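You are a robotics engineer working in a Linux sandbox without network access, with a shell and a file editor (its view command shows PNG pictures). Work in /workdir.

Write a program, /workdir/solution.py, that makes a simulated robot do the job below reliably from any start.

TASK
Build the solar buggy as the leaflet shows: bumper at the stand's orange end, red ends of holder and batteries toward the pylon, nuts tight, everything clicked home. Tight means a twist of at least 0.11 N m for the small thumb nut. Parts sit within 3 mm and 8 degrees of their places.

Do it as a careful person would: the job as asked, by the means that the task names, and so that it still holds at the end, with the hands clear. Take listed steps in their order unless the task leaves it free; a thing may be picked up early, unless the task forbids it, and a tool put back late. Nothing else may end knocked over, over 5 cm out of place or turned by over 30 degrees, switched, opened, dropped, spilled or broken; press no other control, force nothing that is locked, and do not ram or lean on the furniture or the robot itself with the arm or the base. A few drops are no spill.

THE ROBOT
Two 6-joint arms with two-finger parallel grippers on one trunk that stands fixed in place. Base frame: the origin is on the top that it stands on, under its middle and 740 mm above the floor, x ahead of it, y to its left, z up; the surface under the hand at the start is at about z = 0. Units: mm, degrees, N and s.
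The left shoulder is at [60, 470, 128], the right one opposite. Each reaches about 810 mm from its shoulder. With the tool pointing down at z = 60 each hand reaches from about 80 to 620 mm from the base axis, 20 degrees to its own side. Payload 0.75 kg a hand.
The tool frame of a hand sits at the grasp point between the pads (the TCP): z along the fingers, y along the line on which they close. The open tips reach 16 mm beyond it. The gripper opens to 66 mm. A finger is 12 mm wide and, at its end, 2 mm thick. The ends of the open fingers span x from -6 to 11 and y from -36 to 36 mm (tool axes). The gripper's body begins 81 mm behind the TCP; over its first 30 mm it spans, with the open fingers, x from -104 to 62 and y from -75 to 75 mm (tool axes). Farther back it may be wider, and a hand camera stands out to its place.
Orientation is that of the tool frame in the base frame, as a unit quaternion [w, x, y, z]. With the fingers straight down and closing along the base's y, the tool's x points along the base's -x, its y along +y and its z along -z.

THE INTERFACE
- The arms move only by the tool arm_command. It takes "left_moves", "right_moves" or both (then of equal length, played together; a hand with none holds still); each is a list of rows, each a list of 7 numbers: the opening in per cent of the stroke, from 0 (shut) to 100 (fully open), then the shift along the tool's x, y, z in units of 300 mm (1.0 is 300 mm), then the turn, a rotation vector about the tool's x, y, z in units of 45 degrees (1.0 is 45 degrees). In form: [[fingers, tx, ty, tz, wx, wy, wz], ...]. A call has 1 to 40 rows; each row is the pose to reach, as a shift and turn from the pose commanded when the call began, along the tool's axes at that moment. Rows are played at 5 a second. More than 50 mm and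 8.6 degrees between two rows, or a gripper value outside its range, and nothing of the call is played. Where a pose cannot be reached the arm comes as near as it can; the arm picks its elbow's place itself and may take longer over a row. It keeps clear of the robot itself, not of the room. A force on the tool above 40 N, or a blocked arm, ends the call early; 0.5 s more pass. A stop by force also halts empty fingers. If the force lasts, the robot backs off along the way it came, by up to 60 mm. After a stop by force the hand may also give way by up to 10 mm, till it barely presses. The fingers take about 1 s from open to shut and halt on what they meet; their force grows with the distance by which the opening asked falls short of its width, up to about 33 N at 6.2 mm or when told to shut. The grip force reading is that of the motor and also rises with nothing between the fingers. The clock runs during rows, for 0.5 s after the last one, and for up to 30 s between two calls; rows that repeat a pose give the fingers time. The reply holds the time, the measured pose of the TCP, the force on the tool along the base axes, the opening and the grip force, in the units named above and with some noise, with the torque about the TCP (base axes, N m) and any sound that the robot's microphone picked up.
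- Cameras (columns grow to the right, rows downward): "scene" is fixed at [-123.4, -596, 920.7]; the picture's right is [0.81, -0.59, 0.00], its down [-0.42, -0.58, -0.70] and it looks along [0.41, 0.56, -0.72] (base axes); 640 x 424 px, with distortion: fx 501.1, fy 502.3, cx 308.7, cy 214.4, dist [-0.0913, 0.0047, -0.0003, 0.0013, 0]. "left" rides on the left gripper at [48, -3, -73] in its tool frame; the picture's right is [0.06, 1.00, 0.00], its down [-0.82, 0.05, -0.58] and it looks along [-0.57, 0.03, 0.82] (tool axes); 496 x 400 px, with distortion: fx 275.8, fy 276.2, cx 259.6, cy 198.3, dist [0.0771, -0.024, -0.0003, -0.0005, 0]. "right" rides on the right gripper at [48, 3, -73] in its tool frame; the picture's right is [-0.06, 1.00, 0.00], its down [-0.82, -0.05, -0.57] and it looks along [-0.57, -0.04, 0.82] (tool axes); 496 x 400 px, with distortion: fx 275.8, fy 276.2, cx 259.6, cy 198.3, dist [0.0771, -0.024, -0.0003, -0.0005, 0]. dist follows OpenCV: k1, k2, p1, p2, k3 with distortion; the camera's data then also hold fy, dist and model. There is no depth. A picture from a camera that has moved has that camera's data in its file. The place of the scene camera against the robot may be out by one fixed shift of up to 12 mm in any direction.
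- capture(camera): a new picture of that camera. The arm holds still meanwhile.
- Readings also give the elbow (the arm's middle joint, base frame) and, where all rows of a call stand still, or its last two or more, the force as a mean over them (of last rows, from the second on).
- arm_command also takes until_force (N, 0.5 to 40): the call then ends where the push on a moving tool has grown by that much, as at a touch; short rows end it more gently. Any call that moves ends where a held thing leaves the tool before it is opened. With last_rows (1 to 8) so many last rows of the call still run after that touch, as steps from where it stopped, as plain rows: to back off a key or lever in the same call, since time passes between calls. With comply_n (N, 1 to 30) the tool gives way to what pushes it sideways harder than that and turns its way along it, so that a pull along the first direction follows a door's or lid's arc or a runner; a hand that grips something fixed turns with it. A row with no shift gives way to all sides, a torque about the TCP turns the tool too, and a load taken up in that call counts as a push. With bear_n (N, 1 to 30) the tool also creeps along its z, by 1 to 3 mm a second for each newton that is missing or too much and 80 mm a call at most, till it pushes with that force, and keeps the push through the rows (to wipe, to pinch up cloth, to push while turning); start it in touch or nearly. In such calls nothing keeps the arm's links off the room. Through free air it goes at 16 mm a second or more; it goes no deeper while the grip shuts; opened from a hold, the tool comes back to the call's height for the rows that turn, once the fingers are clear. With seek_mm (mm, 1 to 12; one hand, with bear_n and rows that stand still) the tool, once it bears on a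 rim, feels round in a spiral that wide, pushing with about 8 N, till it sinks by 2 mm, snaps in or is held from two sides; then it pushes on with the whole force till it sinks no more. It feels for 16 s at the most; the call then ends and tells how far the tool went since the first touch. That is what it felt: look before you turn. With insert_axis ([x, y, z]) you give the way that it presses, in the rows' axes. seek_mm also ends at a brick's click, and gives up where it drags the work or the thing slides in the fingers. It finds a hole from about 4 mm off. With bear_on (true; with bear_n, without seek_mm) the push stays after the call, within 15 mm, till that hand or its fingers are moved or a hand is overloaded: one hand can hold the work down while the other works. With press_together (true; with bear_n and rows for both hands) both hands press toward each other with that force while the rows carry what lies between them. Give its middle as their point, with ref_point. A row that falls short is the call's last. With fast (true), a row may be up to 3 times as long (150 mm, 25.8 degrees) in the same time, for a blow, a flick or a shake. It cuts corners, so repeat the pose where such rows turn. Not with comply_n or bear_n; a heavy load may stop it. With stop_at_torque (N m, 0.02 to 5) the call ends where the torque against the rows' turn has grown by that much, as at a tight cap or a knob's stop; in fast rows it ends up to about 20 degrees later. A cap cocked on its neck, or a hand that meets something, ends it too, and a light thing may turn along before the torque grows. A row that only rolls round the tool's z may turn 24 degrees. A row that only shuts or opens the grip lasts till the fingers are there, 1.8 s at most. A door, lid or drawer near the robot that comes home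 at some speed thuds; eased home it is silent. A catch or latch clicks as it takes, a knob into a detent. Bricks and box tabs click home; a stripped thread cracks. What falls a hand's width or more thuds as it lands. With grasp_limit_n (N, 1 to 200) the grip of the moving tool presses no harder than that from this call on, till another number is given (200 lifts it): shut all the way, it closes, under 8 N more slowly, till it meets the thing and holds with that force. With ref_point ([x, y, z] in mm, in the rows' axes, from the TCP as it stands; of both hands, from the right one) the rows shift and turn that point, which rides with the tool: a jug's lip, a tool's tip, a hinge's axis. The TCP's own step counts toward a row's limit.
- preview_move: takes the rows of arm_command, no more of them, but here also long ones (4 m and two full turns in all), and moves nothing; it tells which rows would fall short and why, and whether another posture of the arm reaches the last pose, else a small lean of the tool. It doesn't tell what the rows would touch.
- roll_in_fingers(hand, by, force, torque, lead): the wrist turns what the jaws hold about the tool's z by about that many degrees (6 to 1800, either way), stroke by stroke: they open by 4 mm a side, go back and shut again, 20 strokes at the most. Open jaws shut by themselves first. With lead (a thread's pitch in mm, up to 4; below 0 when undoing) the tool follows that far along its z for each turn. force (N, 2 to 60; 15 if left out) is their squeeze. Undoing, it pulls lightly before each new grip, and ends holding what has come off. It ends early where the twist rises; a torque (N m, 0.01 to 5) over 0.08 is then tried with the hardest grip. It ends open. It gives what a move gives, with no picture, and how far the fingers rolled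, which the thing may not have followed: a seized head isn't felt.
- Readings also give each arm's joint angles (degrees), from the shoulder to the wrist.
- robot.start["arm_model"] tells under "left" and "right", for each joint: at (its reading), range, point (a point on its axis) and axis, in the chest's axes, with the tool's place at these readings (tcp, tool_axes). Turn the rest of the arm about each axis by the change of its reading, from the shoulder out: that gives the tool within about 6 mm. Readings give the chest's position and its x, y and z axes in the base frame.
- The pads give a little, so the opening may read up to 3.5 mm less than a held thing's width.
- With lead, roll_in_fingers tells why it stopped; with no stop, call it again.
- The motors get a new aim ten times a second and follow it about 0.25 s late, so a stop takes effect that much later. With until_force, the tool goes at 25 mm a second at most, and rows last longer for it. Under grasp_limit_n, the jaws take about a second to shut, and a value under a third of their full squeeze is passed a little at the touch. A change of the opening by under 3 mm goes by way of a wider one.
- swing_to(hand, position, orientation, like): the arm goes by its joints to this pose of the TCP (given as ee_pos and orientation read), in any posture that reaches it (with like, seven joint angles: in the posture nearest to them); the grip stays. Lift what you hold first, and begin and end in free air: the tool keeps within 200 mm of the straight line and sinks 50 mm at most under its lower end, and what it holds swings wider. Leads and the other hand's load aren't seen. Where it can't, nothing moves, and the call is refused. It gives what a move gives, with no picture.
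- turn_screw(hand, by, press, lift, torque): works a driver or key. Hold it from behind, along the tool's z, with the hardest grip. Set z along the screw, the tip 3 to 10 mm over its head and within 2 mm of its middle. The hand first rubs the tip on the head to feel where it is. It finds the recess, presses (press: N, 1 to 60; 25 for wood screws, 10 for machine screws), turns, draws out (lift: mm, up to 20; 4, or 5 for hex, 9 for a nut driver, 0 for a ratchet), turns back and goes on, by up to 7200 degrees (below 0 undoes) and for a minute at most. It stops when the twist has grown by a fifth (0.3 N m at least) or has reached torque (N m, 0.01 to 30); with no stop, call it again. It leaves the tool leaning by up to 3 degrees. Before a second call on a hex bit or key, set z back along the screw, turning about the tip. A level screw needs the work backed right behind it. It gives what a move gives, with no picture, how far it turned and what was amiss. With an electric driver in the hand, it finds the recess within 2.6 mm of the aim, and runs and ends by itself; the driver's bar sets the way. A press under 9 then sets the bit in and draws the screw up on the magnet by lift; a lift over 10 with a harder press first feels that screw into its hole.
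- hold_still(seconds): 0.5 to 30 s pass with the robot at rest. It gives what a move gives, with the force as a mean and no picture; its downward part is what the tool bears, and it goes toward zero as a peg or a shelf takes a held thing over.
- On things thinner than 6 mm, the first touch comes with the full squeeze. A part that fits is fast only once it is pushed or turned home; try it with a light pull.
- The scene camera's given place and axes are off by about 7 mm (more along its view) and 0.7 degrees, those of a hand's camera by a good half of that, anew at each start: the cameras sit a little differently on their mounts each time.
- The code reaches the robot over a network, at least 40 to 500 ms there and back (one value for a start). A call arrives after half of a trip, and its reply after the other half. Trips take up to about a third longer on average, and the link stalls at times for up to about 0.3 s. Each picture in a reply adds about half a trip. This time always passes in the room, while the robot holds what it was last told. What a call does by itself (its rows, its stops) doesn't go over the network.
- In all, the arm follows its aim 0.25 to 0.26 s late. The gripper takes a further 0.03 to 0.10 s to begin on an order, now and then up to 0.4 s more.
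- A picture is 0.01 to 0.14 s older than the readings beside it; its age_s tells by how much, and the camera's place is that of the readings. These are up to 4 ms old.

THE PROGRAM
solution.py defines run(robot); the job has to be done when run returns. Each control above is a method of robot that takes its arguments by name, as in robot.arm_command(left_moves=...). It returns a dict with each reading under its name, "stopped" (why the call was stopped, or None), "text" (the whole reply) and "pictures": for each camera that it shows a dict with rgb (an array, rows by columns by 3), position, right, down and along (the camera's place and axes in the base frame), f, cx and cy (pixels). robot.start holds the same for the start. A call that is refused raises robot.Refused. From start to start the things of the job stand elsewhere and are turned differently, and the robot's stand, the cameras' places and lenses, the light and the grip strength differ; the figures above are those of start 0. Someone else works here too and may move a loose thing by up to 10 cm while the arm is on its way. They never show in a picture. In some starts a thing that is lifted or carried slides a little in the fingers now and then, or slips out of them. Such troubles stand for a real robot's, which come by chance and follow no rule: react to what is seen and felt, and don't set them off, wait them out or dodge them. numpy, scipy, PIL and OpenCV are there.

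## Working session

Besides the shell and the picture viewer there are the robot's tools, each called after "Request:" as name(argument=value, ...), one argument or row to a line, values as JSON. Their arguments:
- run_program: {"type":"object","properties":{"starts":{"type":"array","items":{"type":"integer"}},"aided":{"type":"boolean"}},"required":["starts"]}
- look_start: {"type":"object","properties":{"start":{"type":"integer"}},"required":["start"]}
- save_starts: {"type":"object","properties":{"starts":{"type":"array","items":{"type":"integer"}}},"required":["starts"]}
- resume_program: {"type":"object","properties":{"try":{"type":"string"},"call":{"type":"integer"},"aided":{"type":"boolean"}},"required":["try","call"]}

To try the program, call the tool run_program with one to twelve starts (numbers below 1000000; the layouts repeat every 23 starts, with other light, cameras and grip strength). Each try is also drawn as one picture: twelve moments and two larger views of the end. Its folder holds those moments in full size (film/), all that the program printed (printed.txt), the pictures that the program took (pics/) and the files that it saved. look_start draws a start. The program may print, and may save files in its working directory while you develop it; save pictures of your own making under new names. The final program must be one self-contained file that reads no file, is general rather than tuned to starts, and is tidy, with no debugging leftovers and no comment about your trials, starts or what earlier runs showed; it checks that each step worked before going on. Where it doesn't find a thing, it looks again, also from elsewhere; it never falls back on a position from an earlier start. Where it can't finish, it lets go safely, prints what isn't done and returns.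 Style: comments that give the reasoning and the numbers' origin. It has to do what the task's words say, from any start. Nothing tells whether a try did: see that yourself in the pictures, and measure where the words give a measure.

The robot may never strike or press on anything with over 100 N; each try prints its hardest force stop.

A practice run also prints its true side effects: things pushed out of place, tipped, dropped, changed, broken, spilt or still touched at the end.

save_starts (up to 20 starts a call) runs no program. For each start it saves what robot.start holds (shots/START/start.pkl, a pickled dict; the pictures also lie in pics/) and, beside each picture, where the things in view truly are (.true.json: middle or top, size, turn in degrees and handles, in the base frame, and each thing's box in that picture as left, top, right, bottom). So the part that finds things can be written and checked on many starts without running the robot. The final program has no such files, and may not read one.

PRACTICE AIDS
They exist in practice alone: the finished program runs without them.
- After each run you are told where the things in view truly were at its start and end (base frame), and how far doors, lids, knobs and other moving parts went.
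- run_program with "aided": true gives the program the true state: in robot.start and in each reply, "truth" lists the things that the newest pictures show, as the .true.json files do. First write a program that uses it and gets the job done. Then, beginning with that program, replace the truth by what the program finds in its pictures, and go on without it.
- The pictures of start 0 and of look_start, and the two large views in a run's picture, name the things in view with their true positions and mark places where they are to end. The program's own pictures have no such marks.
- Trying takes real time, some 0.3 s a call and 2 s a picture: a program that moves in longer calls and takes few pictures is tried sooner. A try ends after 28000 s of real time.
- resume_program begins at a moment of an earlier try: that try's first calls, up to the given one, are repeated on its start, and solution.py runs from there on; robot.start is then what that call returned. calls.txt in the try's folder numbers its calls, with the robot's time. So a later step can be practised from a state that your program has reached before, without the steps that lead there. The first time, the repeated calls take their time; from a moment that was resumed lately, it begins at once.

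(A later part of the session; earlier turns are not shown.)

```bash
cd /workdir && sed -n 1,420p solution.py
```

```text
"""Builds the solar buggy on its stand, in the leaflet's order.

1. Both hand cameras survey the table. Solid models of the parts are fitted to the pictures, and the same fits
   calibrate the cameras' mounts and the arms' joint zeros.
2. For each step a planner picks an arm and a grasp that leave the fingers room at both ends. Where there is none,
   the part is first laid down anew, righted or dragged, or what is in the way is put aside.
3. The part is measured in the fingers and lined up on a picture that shows both it and the buggy. A step counts
   as done on the catch's click, on the depth reached, or on the nut's torque.
4. A part that has been moved or has slipped is looked for, in any pose, and the step is tried afresh.
"""
import collections
import contextlib
import functools
import itertools
import math

import cv2
import numpy as np
from scipy.ndimage import gaussian_filter
from scipy.spatial import ConvexHull
from scipy.spatial import KDTree
from scipy.spatial.transform import Rotation

# ------------------------------------------------------------------ geometry
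# A pose is a 4 x 4 matrix in mm. A twist is (shift in mm, rotation vector in
# radians), both along the axes of the pose that it changes.

DEG = math.pi / 180
UP = np.array([0, 0, 1.0])


def unit(v):
    v = np.asarray(v, float)
    return v / np.maximum(np.linalg.norm(v, axis=-1, keepdims=True), 1e-12)


def turn(rotvec):
    return cv2.Rodrigues(np.asarray(rotvec, float))[0]


def rotvec(matrix):
    return Rotation.from_matrix(matrix[:3, :3]).as_rotvec()


def pose(position=(0, 0, 0), axes=None):
    out = np.eye(4)
    out[:3, 3] = position
    if axes is not None:
        out[:3, :3] = axes
    return out


def shift(x=0.0, y=0.0, z=0.0):
    return pose((x, y, z))


def spin(axis, degrees):
    return pose(axes=turn(np.eye(3)["xyz".index(axis)] * degrees * DEG))


def inverse(t):
    return pose(-t[:3, :3].T @ t[:3, 3], t[:3, :3].T)


def apply(t, points):
    return np.asarray(points, float) @ t[:3, :3].T + t[:3, 3]


def twisted(t, twist):
    return t @ pose(twist[:3], turn(twist[3:]))


def twist_between(a, b):
    d = inverse(a) @ b
    return np.r_[d[:3, 3], rotvec(d)]


def carry_twist(t):
    """Maps a twist of a frame to the twist of a second one fixed in it at t."""
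    r, (x, y, z) = t[:3, :3].T, t[:3, 3]
    out = np.zeros((6, 6))
    out[:3, :3] = out[3:, 3:] = r
    out[:3, 3:] = -r @ np.array([[0, -z, y], [z, 0, -x], [-y, x, 0]])
    return out


def spread(mm, degrees):
    """Covariance of a twist from its standard deviations."""
    return np.diag(np.r_[np.ones(3) * mm, np.ones(3) * degrees * DEG] ** 2)


def tipping(a, b):
    """The least rotation that takes direction a to direction b."""
    axis = np.cross(a, b)
    return pose(axes=turn((unit(axis) if axis.any() else np.eye(3)[0]) * angle_between(a, b) * DEG))


def heading(t):
    return math.degrees(math.atan2(t[1, 0], t[0, 0]))


def on_table(x, y, yaw, z=0.0):
    return shift(x, y, z) @ spin("z", yaw)


def angle_between(a, b):
    return math.degrees(math.acos(np.clip(unit(a) @ unit(b), -1, 1)))


# -------------------------------------------------------------------- solids
# Every thing is a union of boxes and cylinders. A piece is (round?, pose of
# its middle, half sizes, paint); a cylinder's axis is its own z.

# Paints as (red, green, blue), white balanced, with the table at 170.
PAINTS = {
    "table": (170, 170, 170), "teal": (52, 125, 125), "orange": (205, 115, 55),
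    "blue": (70, 110, 190), "yellow": (205, 170, 45), "pink": (195, 115, 145),
    "purple": (105, 60, 145), "green": (60, 145, 80), "red": (190, 60, 60),
    "black": (62, 62, 66), "hole": (25, 25, 25), "white": (195, 195, 195),
    "steel": (150, 150, 152), "slate": (105, 115, 130), "wood": (200, 175, 130),
    "cell": (75, 90, 120), "grey": (125, 125, 130), "brass": (150, 125, 75), "print": (180, 180, 180),
}
PAINT_INDEX = {name: k for k, name in enumerate(PAINTS)}
# Brightness and two colour differences: linear, so that blur leaves edges in place.
TO_FEATURES = np.array([[1 / 3, 1 / 3, 1 / 3], [0.7, -0.7, 0], [0.4, 0.4, -0.8]], np.float32)
PAINT_FEATURES = np.array(list(PAINTS.values()), np.float32) @ TO_FEATURES.T


def box(x, y, z, paint, frame=np.eye(4)):
    """Each of x, y, z is a range, or a number for a range symmetric about 0."""
    ends = np.array([(-v, v) if np.isscalar(v) else sorted(v) for v in (x, y, z)], float)
    return [(False, frame @ pose(ends.mean(1)), (ends[:, 1] - ends[:, 0]) / 2, paint)]


def rod(axis, through, span, radius, paint):
    """A cylinder along x, y or z; through gives its place on the other two axes."""
    low, high = (-span, span) if np.isscalar(span) else sorted(span)
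    middle = np.insert(np.array(through, float), "xyz".index(axis), (low + high) / 2)
    lay = {"x": spin("y", 90), "y": spin("x", -90), "z": np.eye(4)}[axis]
    return [(True, pose(middle) @ lay, np.array([radius, radius, (high - low) / 2]), paint)]


def bore(x, y, top, radius):
    """A hole right through a part shows as a dark disc on the two faces that it opens in."""
    return [piece for z in (0, top) for piece in rod("z", (x, y), (z - 0.02, z + 0.02), radius, "hole")]


def moved(pieces, t):
    return [(is_round, t @ frame, half, paint) for is_round, frame, half, paint in pieces]


def mirrored(pieces, axes):
    """The pieces together with their mirror images across the named axes."""
    for axis in axes:
        flip = np.diag([-1.0 if name == axis else 1.0 for name in "xyzw"])
        pieces = pieces + [(r, flip @ frame @ np.diag([-1.0, 1, 1, 1]), half, paint)
                           for r, frame, half, paint in pieces]
    return pieces


class Solid:
    def __init__(self, pieces):
        self.round = np.array([p[0] for p in pieces])
        self.frames = np.array([p[1] for p in pieces])
        self.halves = np.array([p[2] for p in pieces])
        self.paints = np.array([PAINT_INDEX[p[3]] for p in pieces])
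        signs = np.array(list(itertools.product((-1, 1), repeat=3)))
        self.corners = np.concatenate([apply(f, signs * h) for f, h in zip(self.frames, self.halves)])
        self.low, self.high = self.corners.min(0), self.corners.max(0)
        self.middle = (self.low + self.high) / 2
        self.radius = np.linalg.norm(self.high - self.low) / 2
        self._fixed_edges = {}

    @staticmethod
    def _line(a, b, step):
        count = max(1, round(np.linalg.norm(b - a) / (3 * step)))
        along = (np.arange(3 * count) + 0.5) / (3 * count)
        return a + along[:, None] * (b - a), np.tile(unit(b - a), (3 * count, 1))

    def edges(self, eye, step):
        """Points about a step apart on all edges, in runs of three, and their tangents."""
        if step not in self._fixed_edges:
            found = []
            for is_round, frame, half in zip(self.round, self.frames, self.halves):
                if is_round:
                    count = 3 * max(6, round(2 * math.pi * half[0] / (3 * step)))
                    a = np.arange(count) * 2 * math.pi / count
                    tangent = np.c_[-np.sin(a), np.cos(a), 0 * a] @ frame[:3, :3].T
                    for z in (-half[2], half[2])[bool(half[2] < 0.1):]:
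                        rim = np.c_[half[0] * np.cos(a), half[0] * np.sin(a), 0 * a + z]
                        found.append((apply(frame, rim), tangent))
                    continue
                for k, u, v in itertools.product(range(3), (-1, 1), (-1, 1)):
                    thin = half[(k + 1) % 3] < 0.1 and u < 0 or half[(k + 2) % 3] < 0.1 and v < 0
                    if half[k] > 0.7 * step and not thin:
                        ends = [np.roll([s, u, v], k) * half for s in (-1, 1)]
                        found.append(self._line(*apply(frame, ends), step))
            self._fixed_edges[step] = [tuple(np.concatenate(v) for v in zip(*found))] if found else []
        found = list(self._fixed_edges[step])
        for frame, half in zip(self.frames[self.round], self.halves[self.round]):
            x, y, _ = apply(inverse(frame), eye)
            if half[2] > 0.7 * step and math.hypot(x, y) > half[0]:
                for side in (-1, 1):
                    a = math.atan2(y, x) + side * math.acos(half[0] / math.hypot(x, y))
                    ends = [(half[0] * math.cos(a), half[0] * math.sin(a), s * half[2]) for s in (-1, 1)]
                    found.append(self._line(*apply(frame, ends), step))
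        return [np.concatenate(v) for v in zip(*found)]

    def cast(self, eye, rays):
        """First hit of unit rays from the eye: distance (inf for none), paint and normal."""
        depth = np.full(len(rays), np.inf)
        paint, normal = np.zeros(len(rays), int), np.zeros((len(rays), 3))
        to_middle = self.frames[:, :3, 3] - eye
        reach = (to_middle ** 2).sum(1) - (self.halves ** 2).sum(1)
        along = rays @ to_middle.T
        ray, piece = np.nonzero(along * np.abs(along) >= reach - 1e6 * (reach < 0))
        if not len(ray):
            return depth, paint, normal
        axes, half, is_round = self.frames[piece, :3, :3], self.halves[piece], self.round[piece]
        o = -np.einsum("mij,mi->mj", self.frames[:, :3, :3], to_middle)[piece]
        d = np.einsum("nij,ni->nj", axes, rays[ray])
        d[np.abs(d) < 1e-9] = 1e-9
        near, far = (-o - half * np.sign(d)) / d, (-o + half * np.sign(d)) / d
        a, b = (d[:, :2] ** 2).sum(1), (o[:, :2] * d[:, :2]).sum(1)
        square = b * b - a * ((o[:, :2] ** 2).sum(1) - half[:, 0] ** 2)
        root = np.sqrt(np.maximum(square, 0))
        near[is_round, :2] = ((-b - root) / a)[is_round, None]
        far[is_round, :2] = ((-b + root) / a)[is_round, None]
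        enter = near.max(1)
        hits = np.flatnonzero((enter < far.min(1)) & (enter > 0))
        hits = hits[np.argsort(-enter[hits])]
        first = np.full(len(rays), -1)
        first[ray[hits]] = hits
        seen = first >= 0
        k = first[seen]
        face = near[k].argmax(1)
        local = -np.eye(3)[face] * np.sign(d[k])
        wall = is_round[k] & (face < 2)
        local[wall] = unit((o[k] + d[k] * enter[k, None])[wall] * [1, 1, 0])
        depth[seen], paint[seen] = enter[k], self.paints[piece[k]]
        normal[seen] = np.einsum("nij,nj->ni", axes[k], local)
        return depth, paint, normal

    def distance(self, points):
        """How far each point lies outside (negative: inside)."""
        local = np.einsum("mij,nmi->nmj", self.frames[:, :3, :3], points[:, None] - self.frames[:, :3, 3])
        over = np.abs(local) - self.halves
        over[:, self.round, 0] = np.hypot(*local[:, self.round, :2].transpose(2, 0, 1)) - self.halves[self.round, 0]
        over[:, self.round, 1] = -1e3
        return (np.linalg.norm(np.maximum(over, 0), axis=2) + np.minimum(over.max(2), 0)).min(1)


# --------------------------------------------------------------------- parts
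# Sizes in mm, measured from close pictures of the kit. Each part's origin is the
# middle of its underside, with x toward the bumper once it is built in.

# A finger is a wedge: rows of (z, x from, x to, thickness) in the tool frame.
FINGER = [(16, -1.4, 8.6, 2), (-20, -14.4, 16, 17.5), (-48, -25.3, 30.7, 23), (-66, -30.3, 34.7, 24)]


class Rest:
    """A way to be on the table. From one that isn't stable, the part falls over until it is tilted by falls_to."""

    def __init__(self, t, falls_to=None):
        self.pose, self.stable = t, falls_to is None
        self.tilt = angle_between(t[:3, 2], UP) if self.stable else falls_to


class Kind:
    """colours: the paints that tell it apart, the plainest first. symmetry: the least turn about its z that leaves it
    the same (0: any). raised: how high it is laid out. rolls: the axis of a part that may lie rolled by any angle.
    reversible: it is the same upside down."""

    def __init__(self, name, pieces, colours, symmetry, count=1, raised=0.0, rolls=None, reversible=False):
        self.name, self.solid, self.colours, self.count = name, Solid(pieces), colours.split(), count
        self.pieces, self.symmetry, self.reversible = pieces, symmetry, reversible
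        self.rests = [Rest(np.eye(4))]
        self.laid_out = Rest(shift(z=raised)) if raised else self.rests[0]
        self.twins = [spin("z", angle) for angle in range(0, 360, symmetry or 360)]
        self.axis = "z" if symmetry == 0 else rolls

    def set_down(self, down):
        """The pose in which it touches the table with this direction of its own downward."""
        tipped = tipping(down, -UP)
        x, y, _ = apply(tipped, self.solid.middle)
        return shift(-x, -y, -apply(tipped, self.solid.corners)[:, 2].min()) @ tipped

    def may_lie(self, downs, tips_about=(0, 90), within=18):
        """Adds a stable rest on the hull's largest face toward each direction, and the unstable rests that lead out of
        these: leaning, about level axes at the given headings, 10 degrees or more past the point of balance."""
        hull = ConvexHull(self.solid.corners)
        corners = hull.points[hull.simplices]
        areas = np.linalg.norm(np.cross(corners[:, 1] - corners[:, 0], corners[:, 2] - corners[:, 0]), axis=1)
        for down in downs:
            facing = hull.equations[:, :3] @ down > math.cos(within * DEG)
            self.rests.append(Rest(self.set_down(hull.equations[np.argmax(areas * facing), :3])))
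        volumes = self.solid.halves.prod(1)
        mass_centre = volumes @ self.solid.frames[:, :3, 3] / volumes.sum()
        for yaw in tips_about:
            circle = np.array([(spin("z", yaw) @ spin("x", angle))[:3, :3] @ -UP for angle in range(360)])
            height = (circle @ (hull.points - mass_centre).T).max(1)

            def settled(angle):
                lower = min((angle + step for step in (0, -1, 1)), key=lambda a: height[a % 360])
                return angle % 360 if lower == angle else settled(lower)
            for angle in range(0, 360, 10):
                end = settled(angle - 10)
                if end == settled(angle + 10) and angle_between(circle[angle], circle[end]) > 8 and circle[end, 2] < 0.5:
                    self.rests.append(Rest(self.set_down(circle[angle]), angle_between(circle[end], -UP)))

    def right_way_up(self, t):
        middle = self.solid.middle * [0, 0, 1]
        return t @ pose(middle) @ spin("x", 180) @ pose(-middle) if self.reversible and t[2, 2] < 0 else t

    def rolled(self, degrees):
        """A turn about the axis of a round part."""
        through = self.solid.middle * [0, 0, 1]
        return pose(through) @ spin(self.axis, degrees) @ pose(-through)

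    def nearest_twin(self, t, reference):
        """Of the poses that look like t, the one nearest the reference."""
        options = [t @ twin for twin in self.twins]
        if self.axis:
            i, j = np.roll([1, 2, 0], -"xyz".index(self.axis))[:2]
            offs = [option[:3, :3].T @ reference[:3, :3] for option in options]
            options = [option @ self.rolled(math.atan2(r[j, i] - r[i, j], r[i, i] + r[j, j]) / DEG)
                       for option, r in zip(options, offs)]
        return max(options, key=lambda option: (option[:3, :3] * reference[:3, :3]).sum())


def pocket(x, half_x, half_y, top):
    """Its rim is bevelled inside, which leads a part in from about 1.5 mm off."""
    walls = [piece for thick, z in ((2.1, top - 1.4), (0.9, top))
             for piece in mirrored(box((half_x - thick, half_x), half_y, (DECK, z), "teal"), "x")
             + mirrored(box(half_x - thick, (half_y - thick, half_y), (DECK, z), "teal"), "y")]
    return moved(walls, shift(x))


DECK, BLOCK_TOP, POST_TOP, STAND_TOP = 3.9, 17.9, 55.0, 20.0
FRONT_AXLE, REAR_AXLE, BUMPER_PEGS, SWITCH_POCKET, PYLON_POCKET, BAY, POST = 85.5, -96.5, 107.4, 60.2, -68.6, -2.6, 42.0

AXLE_BLOCKS = (mirrored(box((3.2, 11.9), (20, 28), (DECK, BLOCK_TOP), "teal") + box((0, 3.2), (20, 28), (DECK, 9), "teal"), "xy")
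               + rod("z", (8, 24), (BLOCK_TOP, 23.4), 1.8, "teal") + rod("z", (-8, -24), (BLOCK_TOP, 23.4), 1.8, "teal"))
CHASSIS = Kind("chassis", (
    box(116, 29, (0, DECK), "teal") + box((100.1, 114.4), 28.1, (DECK, DECK + 0.04), "orange")
    + mirrored(rod("z", (BUMPER_PEGS, 16), (DECK, 13.2), 2.3, "teal") + box((BAY - 33.7, BAY + 33.7), (26.3, 29), (DECK, 11.7), "teal")
               + box((-56, 51.8), (8.8, 11.3), (DECK, DECK + 0.04), "orange"), "y")
    + moved(AXLE_BLOCKS, shift(FRONT_AXLE)) + moved(AXLE_BLOCKS, shift(REAR_AXLE))
    + pocket(SWITCH_POCKET, 8.5, 13.7, 9.3) + pocket(PYLON_POCKET, 12.6, 14.8, 11.7)
    + moved(mirrored(rod("z", (20, 0), (DECK, 11.3), 2.3, "teal") + rod("z", (POST, 0), (DECK, 42), 2.5, "teal")
                     + rod("z", (POST, 0), (42, POST_TOP), 2.5, "steel"), "x"), shift(BAY))), "teal orange", 360)


def stand_end(sign, paint):
    return (box((sign * 117.4, sign * 119.5), 32.5, (STAND_TOP, 25.8), paint)
            + mirrored(box((sign * 60, sign * 117.4), (30.5, 32.5), (STAND_TOP, 25.8), paint), "y")
            + box((sign * 119.5, sign * 132.4), 7.8, (0, 2), "steel"))


STAND = Kind("stand", box((-119.5, 90.4), 32.5, (0, STAND_TOP), "wood") + box((90.4, 119.5), 32.5, (0, STAND_TOP), "orange")
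             + stand_end(1, "orange") + stand_end(-1, "grey"), "wood orange", 360)
WHEEL = 21.6
AXLE = Kind("axle", moved(rod("y", (0, 0), 17.9, 6, "yellow") + rod("y", (0, 0), 35.9, 1.5, "steel") + mirrored(
    rod("y", (0, 0), (35.9, 45.4), WHEEL, "black") + rod("y", (0, 0), (35.85, 45.45), 15, "yellow"), "y"),
    shift(z=WHEEL)), "yellow black", 180, count=2, rolls="y")
KEEPER = Kind("keeper", box(12, 28, (0, 10), "blue") + bore(8, 24, 10, 2.1) + bore(-8, -24, 10, 2.1), "blue", 180, count=2)
BUMPER = Kind("bumper", box(7, 28, (0, 14), "orange") + mirrored(bore(0, 16, 14, 2.6), "y"), "orange", 180, reversible=True)
SWITCH = Kind("switch", box(5.9, 10.9, (0, 14.9), "black") + box(4, 7, (14.9, 17.7), "red"), "red black", 180)
HOLDER = Kind("holder", (
    box(29.4, 25, (0, 2.2), "black") + mirrored(box((13.2, 29.4), 7.5, (2.2, 9.1), "black") + bore(20, 0, 9.1, 2.9), "x")
    + mirrored(box((13.1, 29.4), (23, 25), (2.2, 9.1), "black") + box((26, 29.4), (7.5, 23), (2.2, 9.1), "black"), "xy")
    + mirrored(box((26, 29.4), (7.5, 22.6), (9.1, 17.7), "black") + box((-29.4, -26), (7.5, 22.6), (9.1, 17.7), "red")
               + box((-22.2, -13.8), (13.9, 16.3), (2.2, 2.24), "white") + box((-19.2, -16.8), (10.9, 19.3), (2.2, 2.24), "white"), "y")),
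    "black red", 360)
BATTERY = Kind("battery", (
    rod("x", (0, 7), (-15.1, 25.2), 7, "green") + rod("x", (0, 7), (-23.7, -15.1), 7, "red") + rod("x", (0, 7), (-24.1, -23.7), 6.7, "green")
    + rod("x", (0, 7), (25.2, 25.24), 6.8, "steel") + rod("x", (0, 7), (-24.14, -24.1), 4.3, "steel")
    + rod("x", (0, 7), (-25.1, -24.1), 2.5, "steel")), "green red", 360, count=2, rolls="x")
SPACER = Kind("spacer", rod("z", (0, 0), (0, 36), 7, "pink") + bore(0, 0, 36, 2.9), "pink", 0, count=2, reversible=True)
PANEL = Kind("panel", (
    box(52, 27.9, (0, 3.5), "black") + mirrored(bore(POST, 0, 3.5, 3), "x") + box(33.6, 25.2, (3.5, 3.65), "cell")
    + mirrored(box((7.7, 9.3), (1, 24), (3.65, 3.7), "white") + box((24.8, 26.4), (1, 24), (3.65, 3.7), "white"), "xy")),
    "cell", 180, raised=12.0)
NUT = Kind("nut", rod("z", (0, 0), (0, 3.2), 4.5, "orange") + rod("z", (0, 0), (3.2, 13.1), 10.3, "orange") + bore(0, 0, 13.1, 2.8),
           "orange", 0, count=2)
PYLON = Kind("pylon", (
    box(9.9, 11.9, (0, 9.6), "white") + box(6.6, 7.7, (9.6, 57.7), "white") + box(15.8, 14, (57.7, 60.3), "white")
    + mirrored(box((6.5, 15.8), (10.7, 14), (60.3, 65.5), "white") + box((13.1, 15.8), (5.7, 10.7), (60.3, 67), "white"), "xy")),
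    "white", 180)


def motor_body(span, paint):
    return box(span, 6.6, (0, 15), paint) + mirrored(rod("x", (2.4, 7.5), span, 7.5, paint), "y")


MOTOR = Kind("motor", (
    motor_body((-12.4, 7.6), "slate") + motor_body((7.6, 12.4), "black") + box((12.4, 14.8), 4.3, (2.7, 12.3), "black")
    + rod("x", (0, 7.5), (-14.3, -12.4), 3, "slate") + rod("x", (0, 7.5), (-17, -14.3), 3, "brass")
    + rod("x", (0, 7.5), (-23.9, -17), 0.95, "white") + mirrored(box((-5, 1.7), (1.7, 4.1), (15, 15.04), "hole"), "y")),
    "slate black", 360, reversible=True)
CLIP = Kind("clip", box(5.9, 13.5, (15.5, 18.4), "yellow") + mirrored(box(5.9, (10.5, 13.5), (0, 15.5), "yellow"), "y"), "yellow", 180)


BLADE = pose((17.5, 18, 6.2), turn([0.22, 0.1, 0]))  # a blade's middle and slope


def petal(rim):
    """A twisted blade: narrow strips along its rim, and a disc that fills it."""
    pieces, middle = moved(rod("z", (0, 0), 0.5, 11, "purple"), BLADE), BLADE[:3, 3]
    for a, b in zip(np.array(rim), np.array(rim[1:])):
        along, normal = unit(b - a), unit(np.cross(b - a, middle - a))
        pieces += box((0, np.linalg.norm(b - a)), (0, 6.5), 0.5, "purple", pose(a, np.c_[along, np.cross(normal, along), normal]))
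    return pieces


PETAL = petal([(9.7, 2, 5.5), (32.8, 5.3, 1.2), (34.1, 9.8, 2), (31.7, 20, 4.7), (27, 28.5, 6.7), (20.3, 34.3, 7.9),
               (13.6, 35.9, 8.2), (8.4, 32.6, 8.3), (4.7, 25.4, 8.4), (1.6, 10.4, 7.8)])
PROPELLER = Kind("propeller", rod("z", (0, 0), (0, 9), 10.5, "purple") + rod("z", (0, 0), (9, 13), 6.5, "purple")
                 + [piece for k in range(4) for piece in moved(PETAL, spin("z", 90 * k))], "purple", 90)
```

```bash
cd /workdir && cat src/i_build.py
```

```text
# ------------------------------------------------------------------ building

BARE_STAND = Kind("stand", moved(STAND.pieces, shift(z=-STAND_TOP)), "wood orange", 360, raised=STAND_TOP)
PADS = shift(PAD_X, 0, 12)  # where the fingers touch a part
PITCH = 0.8  # of the posts' M5 thread
# Offsets at which the propeller's hole is offered to the shaft: the middle twice, then a spiral out to 1.8 mm.
TRIES = [np.zeros(3)] * 2 + [0.5 * math.sqrt(k) * spin("z", 137.5 * k)[:3, 0] for k in range(1, 14)]
TWIST = 0.16  # N m: the 0.11 asked for, with room for the error of the torque reading
CATCHES = {CHASSIS: (KEEPER, BUMPER, SWITCH, HOLDER, PYLON), HOLDER: (BATTERY,), PYLON: (CLIP,)}  # what clicks onto what
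STROKE_END = 140.0  # the wrist rolls from minus this to plus this, well within its range


def press(arm, forces, out):
    """Pushes ever harder until a catch clicks. A level push would tip the buggy, so it is aimed down toward the bumper."""
    for force in forces:
        if not arm.clicked:
            arm.push(-force * unit(out + 0.3 * UP))
            note("press", force, arm.force, arm.clicked)  # dev


class Load:
    """A part in the fingers: its pose in the tool frame, and that pose's covariance."""

    def __init__(self, arm, grasp, t):
        self.arm, self.grasp, self.kind, self.pose = arm, grasp, grasp.kind, t
        # The pylon's foot is 62 mm from the pads and often hidden, so a doubtful fit mustn't swing it.
        self.covariance = self.spread([0.8, 0.5, 0.8], [0.5, 0.5, 0.7] if self.kind is PYLON else [0.7, 1.5, 0.7])
        self.mask = self.edges = None

    def points(self):
        return apply(self.pose, skin(self.kind))

    def thing(self, shot):
        return Thing(self.kind, shot.tool() @ self.pose)

    def spread(self, mm, degrees):
        """Covariance from standard deviations at the pads, along the tool's axes."""
        pinched = carry_twist(inverse(PADS) @ self.pose)
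        return pinched @ spread(mm, degrees) @ pinched.T

    def is_held(self):
        return self.grasp.width - 5 < self.arm.gap < self.grasp.width + 3

    def check(self):
        if not self.is_held():
            raise Trouble("the %s has left the fingers" % self.kind.name)

    def has_slid(self, view):
        """The camera rides on the hand, so a part that sits firm keeps its edges on the same rows."""
        self.check()
        edges = view.level_edges()
        match = {rows: np.corrcoef(self.edges, np.roll(edges, -rows, 0)[self.mask])[0, 1] for rows in range(-12, 13)}
        return match[0] < max(0.2, 0.5 * max(match.values()))

    def measure(self, shot, others, plain=False):
        """Sees how the part sits in the fingers. plain: only the table is behind it, so all its edges can be trusted."""
        self.check()
        if self.mask is not None and not self.has_slid(shot.view):
            return note("steady", shot=shot, held=self.pose)  # dev
            return
        to_camera, scene = inverse(self.arm.mount), shot.scene(others)
        # A part slides mostly along the fingers, or swings between the pads. The fewer its edges, the more likely a chance fit.
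        tries = [(0, self.covariance, 3, 0.05)] * (self.mask is None)
        tries += [(0, self.covariance + self.spread([1.2, 0.3, 3], [0.7, 3, 0.7]), 14, 0.025)]
        tries += [(swing, self.spread([3, 0.5, 3], [1.5, 8, 1.5]), 14, 0) for swing in (0, -14, 14, -28, 28)]
        fits = []
        for swing, covariance, reach, favour in tries:
            if favour or plain and abs(swing) < 20 or max(entry[1].quality for entry in fits) < 0.5:
                guess = to_camera @ PADS @ spin("y", swing) @ inverse(PADS) @ self.pose
                found = fit(shot.view, self.kind.solid, guess, covariance, reach, scene)
                most_runs = max([found.runs] + [entry[1].runs for entry in fits[:1]])
                fits.append((found.quality * min(1, 2 * found.runs / (most_runs + 1)) + favour * (1 + 40 / (found.runs + 5)), found, covariance))
        _, found, covariance = max(fits, key=lambda entry: entry[0])
        seen = self.arm.mount @ found.pose
        change = twist_between(PADS, seen @ inverse(self.pose) @ PADS)  # dev
        note("in hand" if self.mask is None else "SLID", np.array([f[1].quality for f in fits]), found.runs, change[:3], change[3:] / DEG, shot=shot, held=seen)  # dev
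        self.pose, self.covariance = seen, np.linalg.inv(np.linalg.inv(covariance) + found.information / 2)
        self.mask = shot.covered([self.thing(shot)]) & (cv2.erode(shot.view.free, np.ones((9, 1))) > 0)
        self.edges = shot.view.level_edges()[self.mask]


class Builder(Table):
    def __init__(self, robot):
        super().__init__(robot)
        self.built, self.load, self.last_seen = [], None, None

    def frame(self):
        return self.buggy.pose if self.buggy else self.stand.pose @ shift(z=STAND_TOP)

    def planner(self, step, *without, pressing=False):
        return Planner(self.arms, step, self.frame(), self.room(*without), pressing)

    def plan(self, step):
        """The next move, and the thing that it is made with: a part for this step, or one that is in its way."""
        def best(things, moves):
            move = cheapest_move(moves)
            return move and (things[moves.index(move)], move)
        parts = [thing for thing in self.loose if thing.kind is step.kind]
        places, found = [apply(self.frame() @ step.seat, step.kind.solid.middle), parts[0].centre()], None
        neighbours = sorted(self.loose, key=lambda thing: np.linalg.norm(places - thing.centre(), axis=1).min())[:5]
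        # Places are known to 3 mm. If it can be had, there is also room for the part to sit askew by 2.5 degrees.
        for margin in (3 + 2.5 * DEG * step.kind.solid.radius, 3):
            found = found or best(parts, [self.planner(step, thing).onward(thing.pose, margin) for thing in parts])
            for other in neighbours:
                if not found and other not in parts and self.planner(step, parts[0], other).onward(parts[0].pose, margin):
                    own_step = next(later for later in STEPS if later.kind is other.kind)
                    found = best([other], [self.planner(own_step, other).stopover(other.pose, other.kind.rests[0])])
        found = found or best(parts, [self.planner(step, thing).drag(thing.pose) for thing in parts])
        if not found and not parts[0].rest:  # fresh pictures may show it to lie otherwise
            self.take_up(parts[0])
            raise Trouble("the %s can't be gripped as it seems to lie" % step.kind.name)
        if not found:
            raise Lost("there is no way to bring the %s to its place" % step.kind.name)
        note("plan", found[0].kind.name, found[1].start.arm.name, getattr(found[1].goal, "tilt", found[1].goal), found[1].cost, found[0].pose[:2, 3], found[1].end.part[:2, 3], found[1].start.opening, found[1].end.opening, np.degrees(np.arccos(-np.array([(s.part @ s.grasp.pose)[2, 2] for s in found[1][1:3]]))).round(), found[1].start.grasp.pose[:3, 3])  # dev
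        return found

    def take_up(self, thing):
        """From here on the part counts as missing until it is built in or laid down."""
        self.loose.remove(thing)
        self.last_seen = thing.centre()

    def confirm(self, shot, thing):
        """Checks a part that is about to be touched; gives its pose as this arm sees it."""
        found = shot.sight(thing, self.things(), 2, 3)
        seen = shot.camera() @ found.pose
        note("hover", found.quality, found.likeness, found.runs, (seen - thing.pose)[:3, 3], shot=shot, thing=thing.pose)  # dev
        # In the hand's shadow a part may show poorly; one that has just been seen from four sides is believed sooner.
        if found.quality < (0.53 if thing.rest and not thing.was_sought else 0.42):
            raise Trouble("the %s isn't where it was" % thing.kind.name)
        thing.pose = laid_down(thing, seen).pose
        return pose(seen[:3, 3], thing.pose[:3, :3])

    def reach_for(self, thing, start):
        """Brings the hand to just before a part. Gives the part's pose as this arm sees it."""
        arm, hold = start.arm, start.grasp.pose
        self.use(arm)
        arm.opening = start.opening
        self.tried.append(start.part @ hold)
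        self.travel(arm, start.part @ hold @ shift(z=-HOVER))
        self.take_up(thing)
        arm.line(self.confirm(self.look(arm), thing) @ hold @ shift(z=-22), 10)
        part = self.confirm(self.look(arm), thing)
        arm.settle(part @ hold @ shift(z=-16), (part @ hold)[:3, 2], within=0.6)
        return part

    def drag(self, thing, start, end):
        """Slides a part along the table under the fingertips. It may turn on the way, so it is looked for afterward."""
        arm, way = start.arm, pose(end.part[:3, 3] - start.part[:3, 3])
        touch = shift(z=-1) @ self.reach_for(thing, start) @ start.grasp.pose
        arm.opening = start.grasp.width
        arm.line(touch, 3, touching=True)
        bend = arm.bend(-5 * UP)
        arm.play([q + bend for q in [arm.q] * 3 + arm.straight(arm.q, way @ touch, 5)], touching=True)
        note("dragged", arm.tool()[:3, 3] - (way @ touch)[:3, 3], arm.force)  # dev
        self.last_seen = apply(way, thing.centre())
        self.let_go(arm.opening)

    def pick(self, thing, start):
        arm, grasp = start.arm, start.grasp
        part = self.reach_for(thing, start)
        target = part @ grasp.pose
        arm.line(target, 4)
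        # Only 2 mm of the propeller's hub rise above its blades, and 3.5 of a panel above the table: the tips rest on these.
        if thing.kind is PROPELLER and thing.pose[2, 2] > 0 or thing.centre()[2] < 3:
            arm.line(target @ shift(z=2), 2, touching=True)
        note("at grasp", twist_between(target, arm.tool())[:3])  # dev
        if np.linalg.norm((arm.tool() - target)[:3, 3]) > 6:
            raise Trouble("the hand can't get at the %s" % thing.kind.name)
        arm.grip(0, grasp_limit_n=200)
        held = inverse(arm.tool()) @ part
        note("shut", arm.gap, grasp.width, twist_between(target, arm.tool())[:3])  # dev
        self.load = Load(arm, grasp, shift(y=-apply(held, grasp.pinch.frame[:3, 3])[1]) @ held)
        if not self.load.is_held():
            raise Trouble("the fingers missed the %s" % thing.kind.name)
        arm.line(pose((CARRY_HEIGHT + 5) * (UP if thing.rest else self.way_free())) @ arm.tool(), 10)
        self.load.measure(self.look(arm, grasp.width), self.things(), plain=True)

    def way_free(self):
        """The direction in which a held part comes free of what it fell on. Straight up, it might hook under something."""
        arm, room = self.load.arm, self.room()
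        points = apply(arm.tool(), np.vstack([self.load.points(), hand_points(round(arm.gap))[:, :3]]))
        ways = [UP] + [unit(UP + 1.5 * spin("z", yaw)[:3, 0]) for yaw in range(0, 360, 45)]
        return max(ways, key=lambda way: 2 * way[2] + np.mean([room.distances(points + mm * way, 3.0).min() for mm in range(6, 31, 4)]))

    def bring(self, t):
        """Carries the held part to a pose."""
        load = self.load
        own = next(step for step in STEPS if step.kind is load.kind)
        catches = [((load.pose @ inverse(own.seat) @ step.seat)[:3, 3], thing.pose[:3, 3])
                   for step in STEPS if step.kind in CATCHES.get(load.kind, ()) for thing in self.loose if thing.kind is step.kind]
        self.carry(load.arm, t @ inverse(load.pose), load.points(), catches)

    def put_down(self, end, rest):
        load, arm = self.load, self.load.arm
        self.bring(shift(z=CARRY_HEIGHT + 2) @ end.part)
        load.measure(self.look(arm, load.grasp.width), self.things(), plain=True)
        target = end.part @ inverse(load.pose)
        arm.line(shift(z=5) @ target, 8)
        arm.line(shift(z=-1) @ target, 2, touching=True)
        note("put down", twist_between(target, arm.tool())[:3])  # dev
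        thing = laid_down(Thing(load.kind, end.part, rest), arm.tool() @ load.pose)
        self.last_seen = thing.centre()
        if rest.stable:
            self.loose.append(thing)
        self.let_go(end.opening)

    def let_go(self, opening):
        arm, self.load = self.busy, None
        arm.relax()
        was = arm.tool()
        arm.grip(opening)
        note("opened", twist_between(was, arm.tool())[:3], arm.gap)  # dev
        arm.line(backed_off(was), 10)

    def frame_in(self, shot, *extra, before=None):
        """The chassis's pose as this arm sees it, or, before it is on the stand, the place for it.

        before: what this arm saw a moment ago, in case it is now hidden."""
        base = self.buggy or Thing(BARE_STAND, self.frame())
        others = [*extra] + self.things(None if self.buggy else self.stand)
        found = shot.sight(base, others, 1.5, 0.7)
        if found.quality < 0.5:
            found = max(found, shot.sight(base, others, 4, 2), key=lambda f: f.quality)
        frame = shot.camera() @ found.pose
        change = twist_between(base.pose, frame)  # dev
        note("base", found.quality, found.runs, change[:3], change[3:] / DEG, shot=shot, frame=frame)  # dev
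        if before is not None and (found.runs < 60 or found.quality < 0.42):
            return before
        if found.quality < 0.42:
            raise Trouble("the %s can't be made out" % base.kind.name)
        return frame

    def step_aside(self):
        """Moves a wide part 50 mm to the side, where it doesn't hide what it goes onto."""
        arm, across = self.load.arm, -50 * np.sign(self.frame()[0, 1]) * self.frame()[:3, 1]
        for up, side in itertools.product((0, 25, 50), (1, -1)):
            goal = arm.solve(pose(side * across + up * UP) @ arm.tool(), arm.q)
            if arm.margin(goal) > 0 and self.shortfall(arm, [goal], self.load.points(), 8) <= 0:
                return arm.glide(goal)

    def line_up(self, step, seat, out):
        """Brings the part to just before its seat's mouth, on pictures of both the part and what it goes onto.

        Gives the tool's pose for a seated part, or None if it slid or clicked in meanwhile."""
        load, arm = self.load, self.load.arm
        above, is_wide = arm.q, step.kind in (CHASSIS, PANEL)
        if is_wide:
            self.step_aside()
        shot = self.look(arm, load.grasp.width)
        load.measure(shot, self.things())
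        frame = self.frame_in(shot, load.thing(shot))
        if is_wide:
            arm.glide(above)
        # An outstretched arm may miss by 5 mm at the first go, so that is made farther out.
        arm.settle(pose((step.lead_in + 11) * out) @ frame @ seat @ inverse(load.pose), -out, tries=1)
        for _ in range(3):
            arm.settle(pose((step.lead_in + 4) * out) @ frame @ seat @ inverse(load.pose), -out)
            if arm.clicked:
                return None
            shot = self.look(arm, load.grasp.width)
            if load.has_slid(shot.view):
                return note("slid near the seat", shot=shot, held=load.pose)  # dev
< truncated lines 265-288 >
...the buggy.
        if not step.has_entered(short()) and not step.clicks:
            arm.relax()
            arm.bear(6, -out)
            note("borne", arm.tool()[:3, 3] - target[:3, 3], arm.force, arm.gap, arm.clicked)  # dev
        if not step.has_entered(short()):
            arm.bear(14 if step.clicks else 9, -out, seek_mm=3)
            note("sought", arm.tool()[:3, 3] - target[:3, 3], arm.force, arm.gap, arm.clicked)  # dev
        if not step.has_entered(short()) or step.clicks and astray() > 3.5:  # so far off, it has sunk beside its pegs
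            return np.inf
        if short() > step.depth + 1:
            arm.line(pose((step.depth - 1 - short()) * out) @ arm.tool(), 3, touching=True)
            note("moved", arm.tool()[:3, 3] - target[:3, 3], arm.force, arm.clicked)  # dev
        if step.clicks:
            press(arm, step.forces[:1], out)
            note("pressed", arm.tool()[:3, 3] - target[:3, 3], arm.force, arm.gap, arm.clicked)  # dev
        return np.inf if step.kind is PYLON and short() > 1.5 else short()  # let go half in, the pylon would topple

    def push_on_shaft(self, step, target, out):
        """Like insert, for the propeller. Its hole catches the shaft only within 0.8 mm, and the level hand strays by as much.

        Feeling round under load would lever the pylon out, so it is offered again and again with a light touch."""
        arm = self.load.arm
        for offset in TRIES:
            aim = pose(target[:3, :3] @ offset) @ target
            arm.settle(pose((step.lead_in + 2.5) * out) @ aim, -out)
            self.load.check()
            for depth in (3.4, 2.2, 1):  # the arm's friction reads as up to 5 N, and each mm against the shaft's tip adds 4
                arm.line(pose(depth * out) @ aim, 2, touching=True)
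                note("peck", offset[:2], arm.tool()[:3, 3] - target[:3, 3], arm.force @ out, arm.clicked)  # dev
                if arm.clicked or arm.force @ out > 7.5:
                    break
            if (arm.tool()[:3, 3] - target[:3, 3]) @ out < 2.5:  # against the shaft's tip, the hand stays 3 to 5 mm short
                press(arm, step.forces, out)
            if arm.clicked:
                return 0.0
            arm.line(pose((step.lead_in + 2.5) * out) @ aim, 3)
            if arm.popped:
                raise Trouble("the push has worked a part loose")
        return np.inf

    def screw_down(self, seat, end):
        """Runs a nut down its thread stroke by stroke, and tightens it."""
        arm, hold, left = end.arm, end.grasp.pose, THREAD
        self.load = None
        arm.relax()
        for _ in range(16):
            arm.grip(end.opening)
            arm.line(shift(z=7) @ arm.tool())  # the hand sags as it rolls, and a fingertip could catch on the panel's edge
            arm.relax()
            arm.roll(-STROKE_END, 23)
            shot = self.look(arm)
            nut = shift(z=max(left, 0)) @ seat
            post = self.frame_in(shot, Thing(NUT, self.frame() @ nut))
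            own = shot.sight(Thing(NUT, post @ nut), self.things(), 1.5, 1)  # dev
            note("nut", left, own.quality, (inverse(post @ seat) @ shot.camera() @ own.pose)[:3, 3], arm.tool()[:3, 3] - (post @ seat @ hold)[:3, 3], [(t["centre"], t["yaw"]) for t in SPY.truth if "nut" in t["name"] and t["centre"][2] > 50])  # dev
            post = NUT.nearest_twin(post @ seat, arm.tool() @ inverse(hold))
            arm.settle(shift(z=2) @ post @ hold, within=0.5)
            arm.relax()
            # With a light grip the fingers slip before a fast stroke can strain the thread.
            arm.grip(0, grasp_limit_n=10)
            stopped = arm.roll(STROKE_END, 15, stop_at_torque=0.07)
            left -= PITCH * (arm.wrist() + STROKE_END) / 360
            note("stroke", stopped, arm.wrist(), arm.gap, arm.tool()[:3, 3] - (post @ hold)[:3, 3])  # dev
            if stopped and arm.wrist() < STROKE_END - 40:
                arm.grip(0, grasp_limit_n=200)
                before = arm.wrist()
                tight = arm.roll(min(before + 100, STROKE_END), 2.6, stop_at_torque=TWIST)
                note("tighten", tight, arm.wrist() - before, arm.force)  # dev
                if tight:
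                    return
        raise Lost("a nut turns without getting tight")

    def enter(self, step, end, seat, out):
        """Takes the held part into its seat's mouth, and gives how far from home it has stopped."""
        load, arm = self.load, self.load.arm
        # The pylon's foot would pass the panel and a nut by under 4 mm, so it comes down a little behind its pocket.
        ready = pose(-5 * (step.kind is PYLON) * self.frame()[:3, 0]) @ drawn_out(end.part, out, step.lead_in + 25)
        insert = self.push_on_shaft if step.kind is PROPELLER else self.insert
        self.bring(ready)
        arm.clicked = False
        self.tried.append(end.part @ end.grasp.pose)
        # Along the pads a part's place is least certain, so after a miss it is offered to either side.
        aside, misses = unit(np.cross(out, arm.tool()[:3, 1])) @ self.frame()[:3, :3], 0
        for _ in range(4):
            try:
                target = self.line_up(step, pose((0, 1.5, -1.5, 0)[misses] * aside) @ seat, out)
                short = np.inf if target is None else insert(step, target, out)
                misses += target is not None
            except Trouble:
                if not arm.clicked:
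                    raise
            if arm.clicked or step.has_entered(short):
                return 0.0 if arm.clicked else short
            arm.line(ready @ inverse(load.pose), 5)
        raise Trouble("the %s won't go into its place" % step.kind.name)

    def seat(self, step, end):
        """Puts the held part in and lets go. If it isn't home yet, it counts as loose in its seat's mouth."""
        arm, seat, out = end.arm, inverse(self.frame()) @ end.part, (self.frame() @ step.seat)[:3, 2]
        short = self.enter(step, end, seat, out)
        if step.kind is NUT:
            self.screw_down(seat, end)
        # A part that has entered is never pulled back: its catch might hold and lift the whole buggy.
        self.let_go(end.opening)
        if step.kind is NUT or arm.clicked or not step.clicks and short < 1.3:
            self.add(step, seat, arm)
        else:
            self.loose.append(Thing(step.kind, pose(max(short, 0) * out) @ end.part, None))

    def in_mouth(self, step, thing):
        """The seat (in the chassis's frame) whose mouth the part stands in, or None."""
        seat = step.kind.nearest_twin(self.frame() @ step.seat, thing.pose)
        if step.kind is PROPELLER:
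            seat = seat @ spin("z", heading(inverse(seat) @ thing.pose))
        out, off = (self.frame() @ step.seat)[:3, 2], thing.centre() - apply(seat, thing.solid.middle)
        if (np.linalg.norm(np.cross(off, out)) < 3.5 and -3 < off @ out < step.lead_in
                and np.linalg.norm(twist_between(seat, thing.pose)[3:]) < 14 * DEG):
            return inverse(self.frame()) @ seat

    def finish(self, step, thing, seat):
        """Brings a part home that stands in its seat's mouth, with the fingertips."""
        end, out = self.planner(step, thing, pressing=step.kind is not NUT).ending(), (self.frame() @ step.seat)[:3, 2]
        if not end:
            raise Trouble("there is no room to press the %s" % step.kind.name)
        arm, hold = end.arm, inverse(self.frame()) @ end.part @ end.grasp.pose
        self.use(arm)
        arm.opening = end.opening
        self.tried.append(self.frame() @ hold)
        high = (thing.centre() - apply(self.frame() @ seat, thing.solid.middle)) @ out
        self.travel(arm, drawn_out(self.frame() @ hold, out, high + 35))
        self.take_up(thing)
        shot = self.look(arm)
        self.confirm(shot, thing)
        target = self.frame_in(shot, thing) @ hold
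        if step.kind is NUT:
            arm.line(pose(THREAD * out) @ target, 6)
            self.screw_down(seat, end)
            self.let_go(end.opening)
            return self.add(step, seat, arm)
        arm.opening = end.grasp.width
        arm.settle(pose((high + 6) * out) @ target, -out)
        arm.line(pose(-1.5 * out) @ target, 2, touching=True)
        press(arm, step.forces, out)
        note("tips", arm.tool()[:3, 3] - target[:3, 3], arm.force, arm.clicked)  # dev
        short = (arm.tool()[:3, 3] - target[:3, 3]) @ out
        arm.relax()
        arm.line(drawn_out(target, out, 40), 8)
        arm.grip(STROKE / 2)
        if arm.clicked or short < 1.5:
            self.add(step, seat, arm)
        else:
            self.loose.append(Thing(step.kind, pose(short * out) @ self.frame() @ seat, None))

    def press_again(self):
        """A pop tells that a catch has let go, but not which. So each that can still be reached is pressed home once more."""
        print("a catch has let go; pressing the parts home again")
        built, loose = self.built, self.loose
        for step, seat in built:
            if step.clicks and step.kind is not PROPELLER:
                self.assemble([entry for entry in built if entry[0] is not step])
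                self.loose = loose + [Thing(step.kind, self.frame() @ seat, None)]
                with contextlib.suppress(Trouble):
                    self.finish(step, self.loose[-1], seat)
        self.assemble(built)
        self.loose = loose
        for arm in self.arms:
            arm.popped = False

    def assemble(self, built):
        pieces = [piece for step, seat in built for piece in moved(step.kind.pieces, seat)]
        self.built, self.buggy = built, Thing(Kind("buggy", pieces, "teal", 360, raised=STAND_TOP), self.frame())

    def add(self, step, seat, arm):
        """Takes a part for built in once a picture shows it in its seat, and sees where the buggy has come to stand."""
        shot, part = self.look(arm), Thing(step.kind, self.frame() @ seat, None)
        self.last_seen, frame = part.centre(), self.frame_in(shot, part, before=self.frame())
        part.pose = frame @ seat
        found = shot.sight(part, self.things(), 1.5 if step.kind is CHASSIS else 1, 1.5)
        seen, out = shot.camera() @ found.pose, (frame @ step.seat)[:3, 2]
        off = apply(seen, part.solid.middle) - part.centre()
        note("seated", found.quality, found.runs, off)  # dev
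        # It can't lie deeper than its seat, so that much is the picture's error.
        if found.quality < 0.42 or np.linalg.norm(off - min(off @ out, 0) * out) > 3.5:
            raise Trouble("the %s isn't seen in its place" % step.kind.name)
        self.assemble(self.built + [(step, seat)])
        self.buggy.pose = laid_down(self.buggy, seen @ inverse(seat) if step.kind is CHASSIS else frame).pose

    def recover(self):
        """After a trouble: backs off, and lays a part that is still held on the table."""
        arm, load = self.busy, self.load
        if not arm:
            return
        if load:
            self.last_seen = apply(arm.tool() @ load.pose, load.kind.solid.middle)
        if load and not load.is_held():
            self.load, load = None, None
            arm.grip(arm.gap + 10)  # the tips may still pinch some thinner bit of it
        back = shift(z=15) @ arm.tool() if load else backed_off(arm.tool(), 40)
        if arm.margin(arm.solve(back, arm.q)) > -3:
            arm.line(back, 10)
        if load:
            planner = self.planner(next(step for step in STEPS if step.kind is load.kind))
            held = Stance(arm, Grasp(load.kind, load.grasp.pinch, inverse(load.pose), 0))
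            held.grasp.fits = True  # it is in the fingers, even if its measured pose overlaps them a little
            # Where the fingertips stand out below the part, it is let go a little above the table.
            rests = load.kind.rests[:1] + [Rest(shift(z=high), 0) for high in (4, 10)] + load.kind.rests[1:]
            move = next(filter(None, (planner.stopover(None, rest, held) for rest in rests)), None)
            self.put_down(move.end, move.goal) if move else self.lower_and_let_go()

    def missing(self):
        """The kinds of the parts still to be built in whose places aren't known."""
        needed = collections.Counter(step.kind for step in STEPS[len(self.built):])
        return list((needed - collections.Counter(thing.kind for thing in self.loose)).elements())

    def advance(self, step, may_press):
        """One move toward a step's end. Tells whether it was a press on a part in its seat's mouth."""
        for kind in self.missing():
            self.search(kind, self.last_seen)
        for thing in self.loose:
            seat = self.in_mouth(step, thing) if thing.kind is step.kind and may_press else None
            if seat is not None:
                self.finish(step, thing, seat)
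                return True
        thing, move = self.plan(step)
        if move.goal == "drag":
            self.drag(thing, move.start, move.end)
        else:
            self.pick(thing, move.start)
            self.seat(step, move.end) if move.goal == "seat" else self.put_down(move.end, move.goal)
        return False

    def perform(self, step):
        """Does one step of the leaflet, with fresh attempts where something goes wrong."""
        done, presses, troubled, troubles, self.tried = len(self.built) + 1, 0, False, collections.Counter(), []
        for _ in range(25):
            try:
                if troubled:
                    self.recover()
                if any(arm.popped for arm in self.arms):
                    self.press_again()
                if len(self.built) == done:
                    return
                presses, troubled = presses + 1 if self.advance(step, presses < 2) else 0, False
            except Trouble as trouble:
                troubled, troubles[str(trouble)] = True, troubles[str(trouble)] + 1
                if troubles[str(trouble)] == 7:
                    raise
                print("%s; trying again" % trouble)
                note("TROUBLE", trouble, self.busy.tool()[:3, 3])  # dev
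        raise Lost("the %s couldn't be fitted" % step.kind.name)

    def lower_and_let_go(self):
        """The last resort for a held part: straight down onto whatever is under it."""
        arm, ground = self.busy, widened(np.maximum(relief(self.things()), self.heights), 6)
        points = apply(arm.tool(), np.vstack([hand_points(round(arm.gap))[:, :3], self.load.points()]))
        arm.line(shift(z=min(0, 2 - (points[:, 2] - height_at(ground, points)).min())) @ arm.tool(), 8)
        self.let_go(self.load.grasp.width + 10)

    def withdraw(self):
        """Lays down what is still held, and takes the working hand back to its side."""
        for action in (self.recover, self.lower_and_let_go):
            with contextlib.suppress(Trouble):
                if self.load:
                    action()
        with contextlib.suppress(Trouble):
            self.park()
```

```bash
cd /workdir && ls runs | tail -30; ls runs/*044*165* 2>/dev/null | head
```

```text
041_start123
041_start125
041_start134
041_start99
042_start135
042_start136
042_start137
042_start138
042_start140
042_start142
042_start145
042_start149
042_start151
042_start155
044_start139
044_start141
044_start143
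044_start144
044_start146
044_start147
044_start148
044_start150
044_start152
044_start158
044_start159
044_start165
045_start102
045_start108
045_start121
045_start95
calls.txt
film
film.png
pics
printed.txt
solution.py
```

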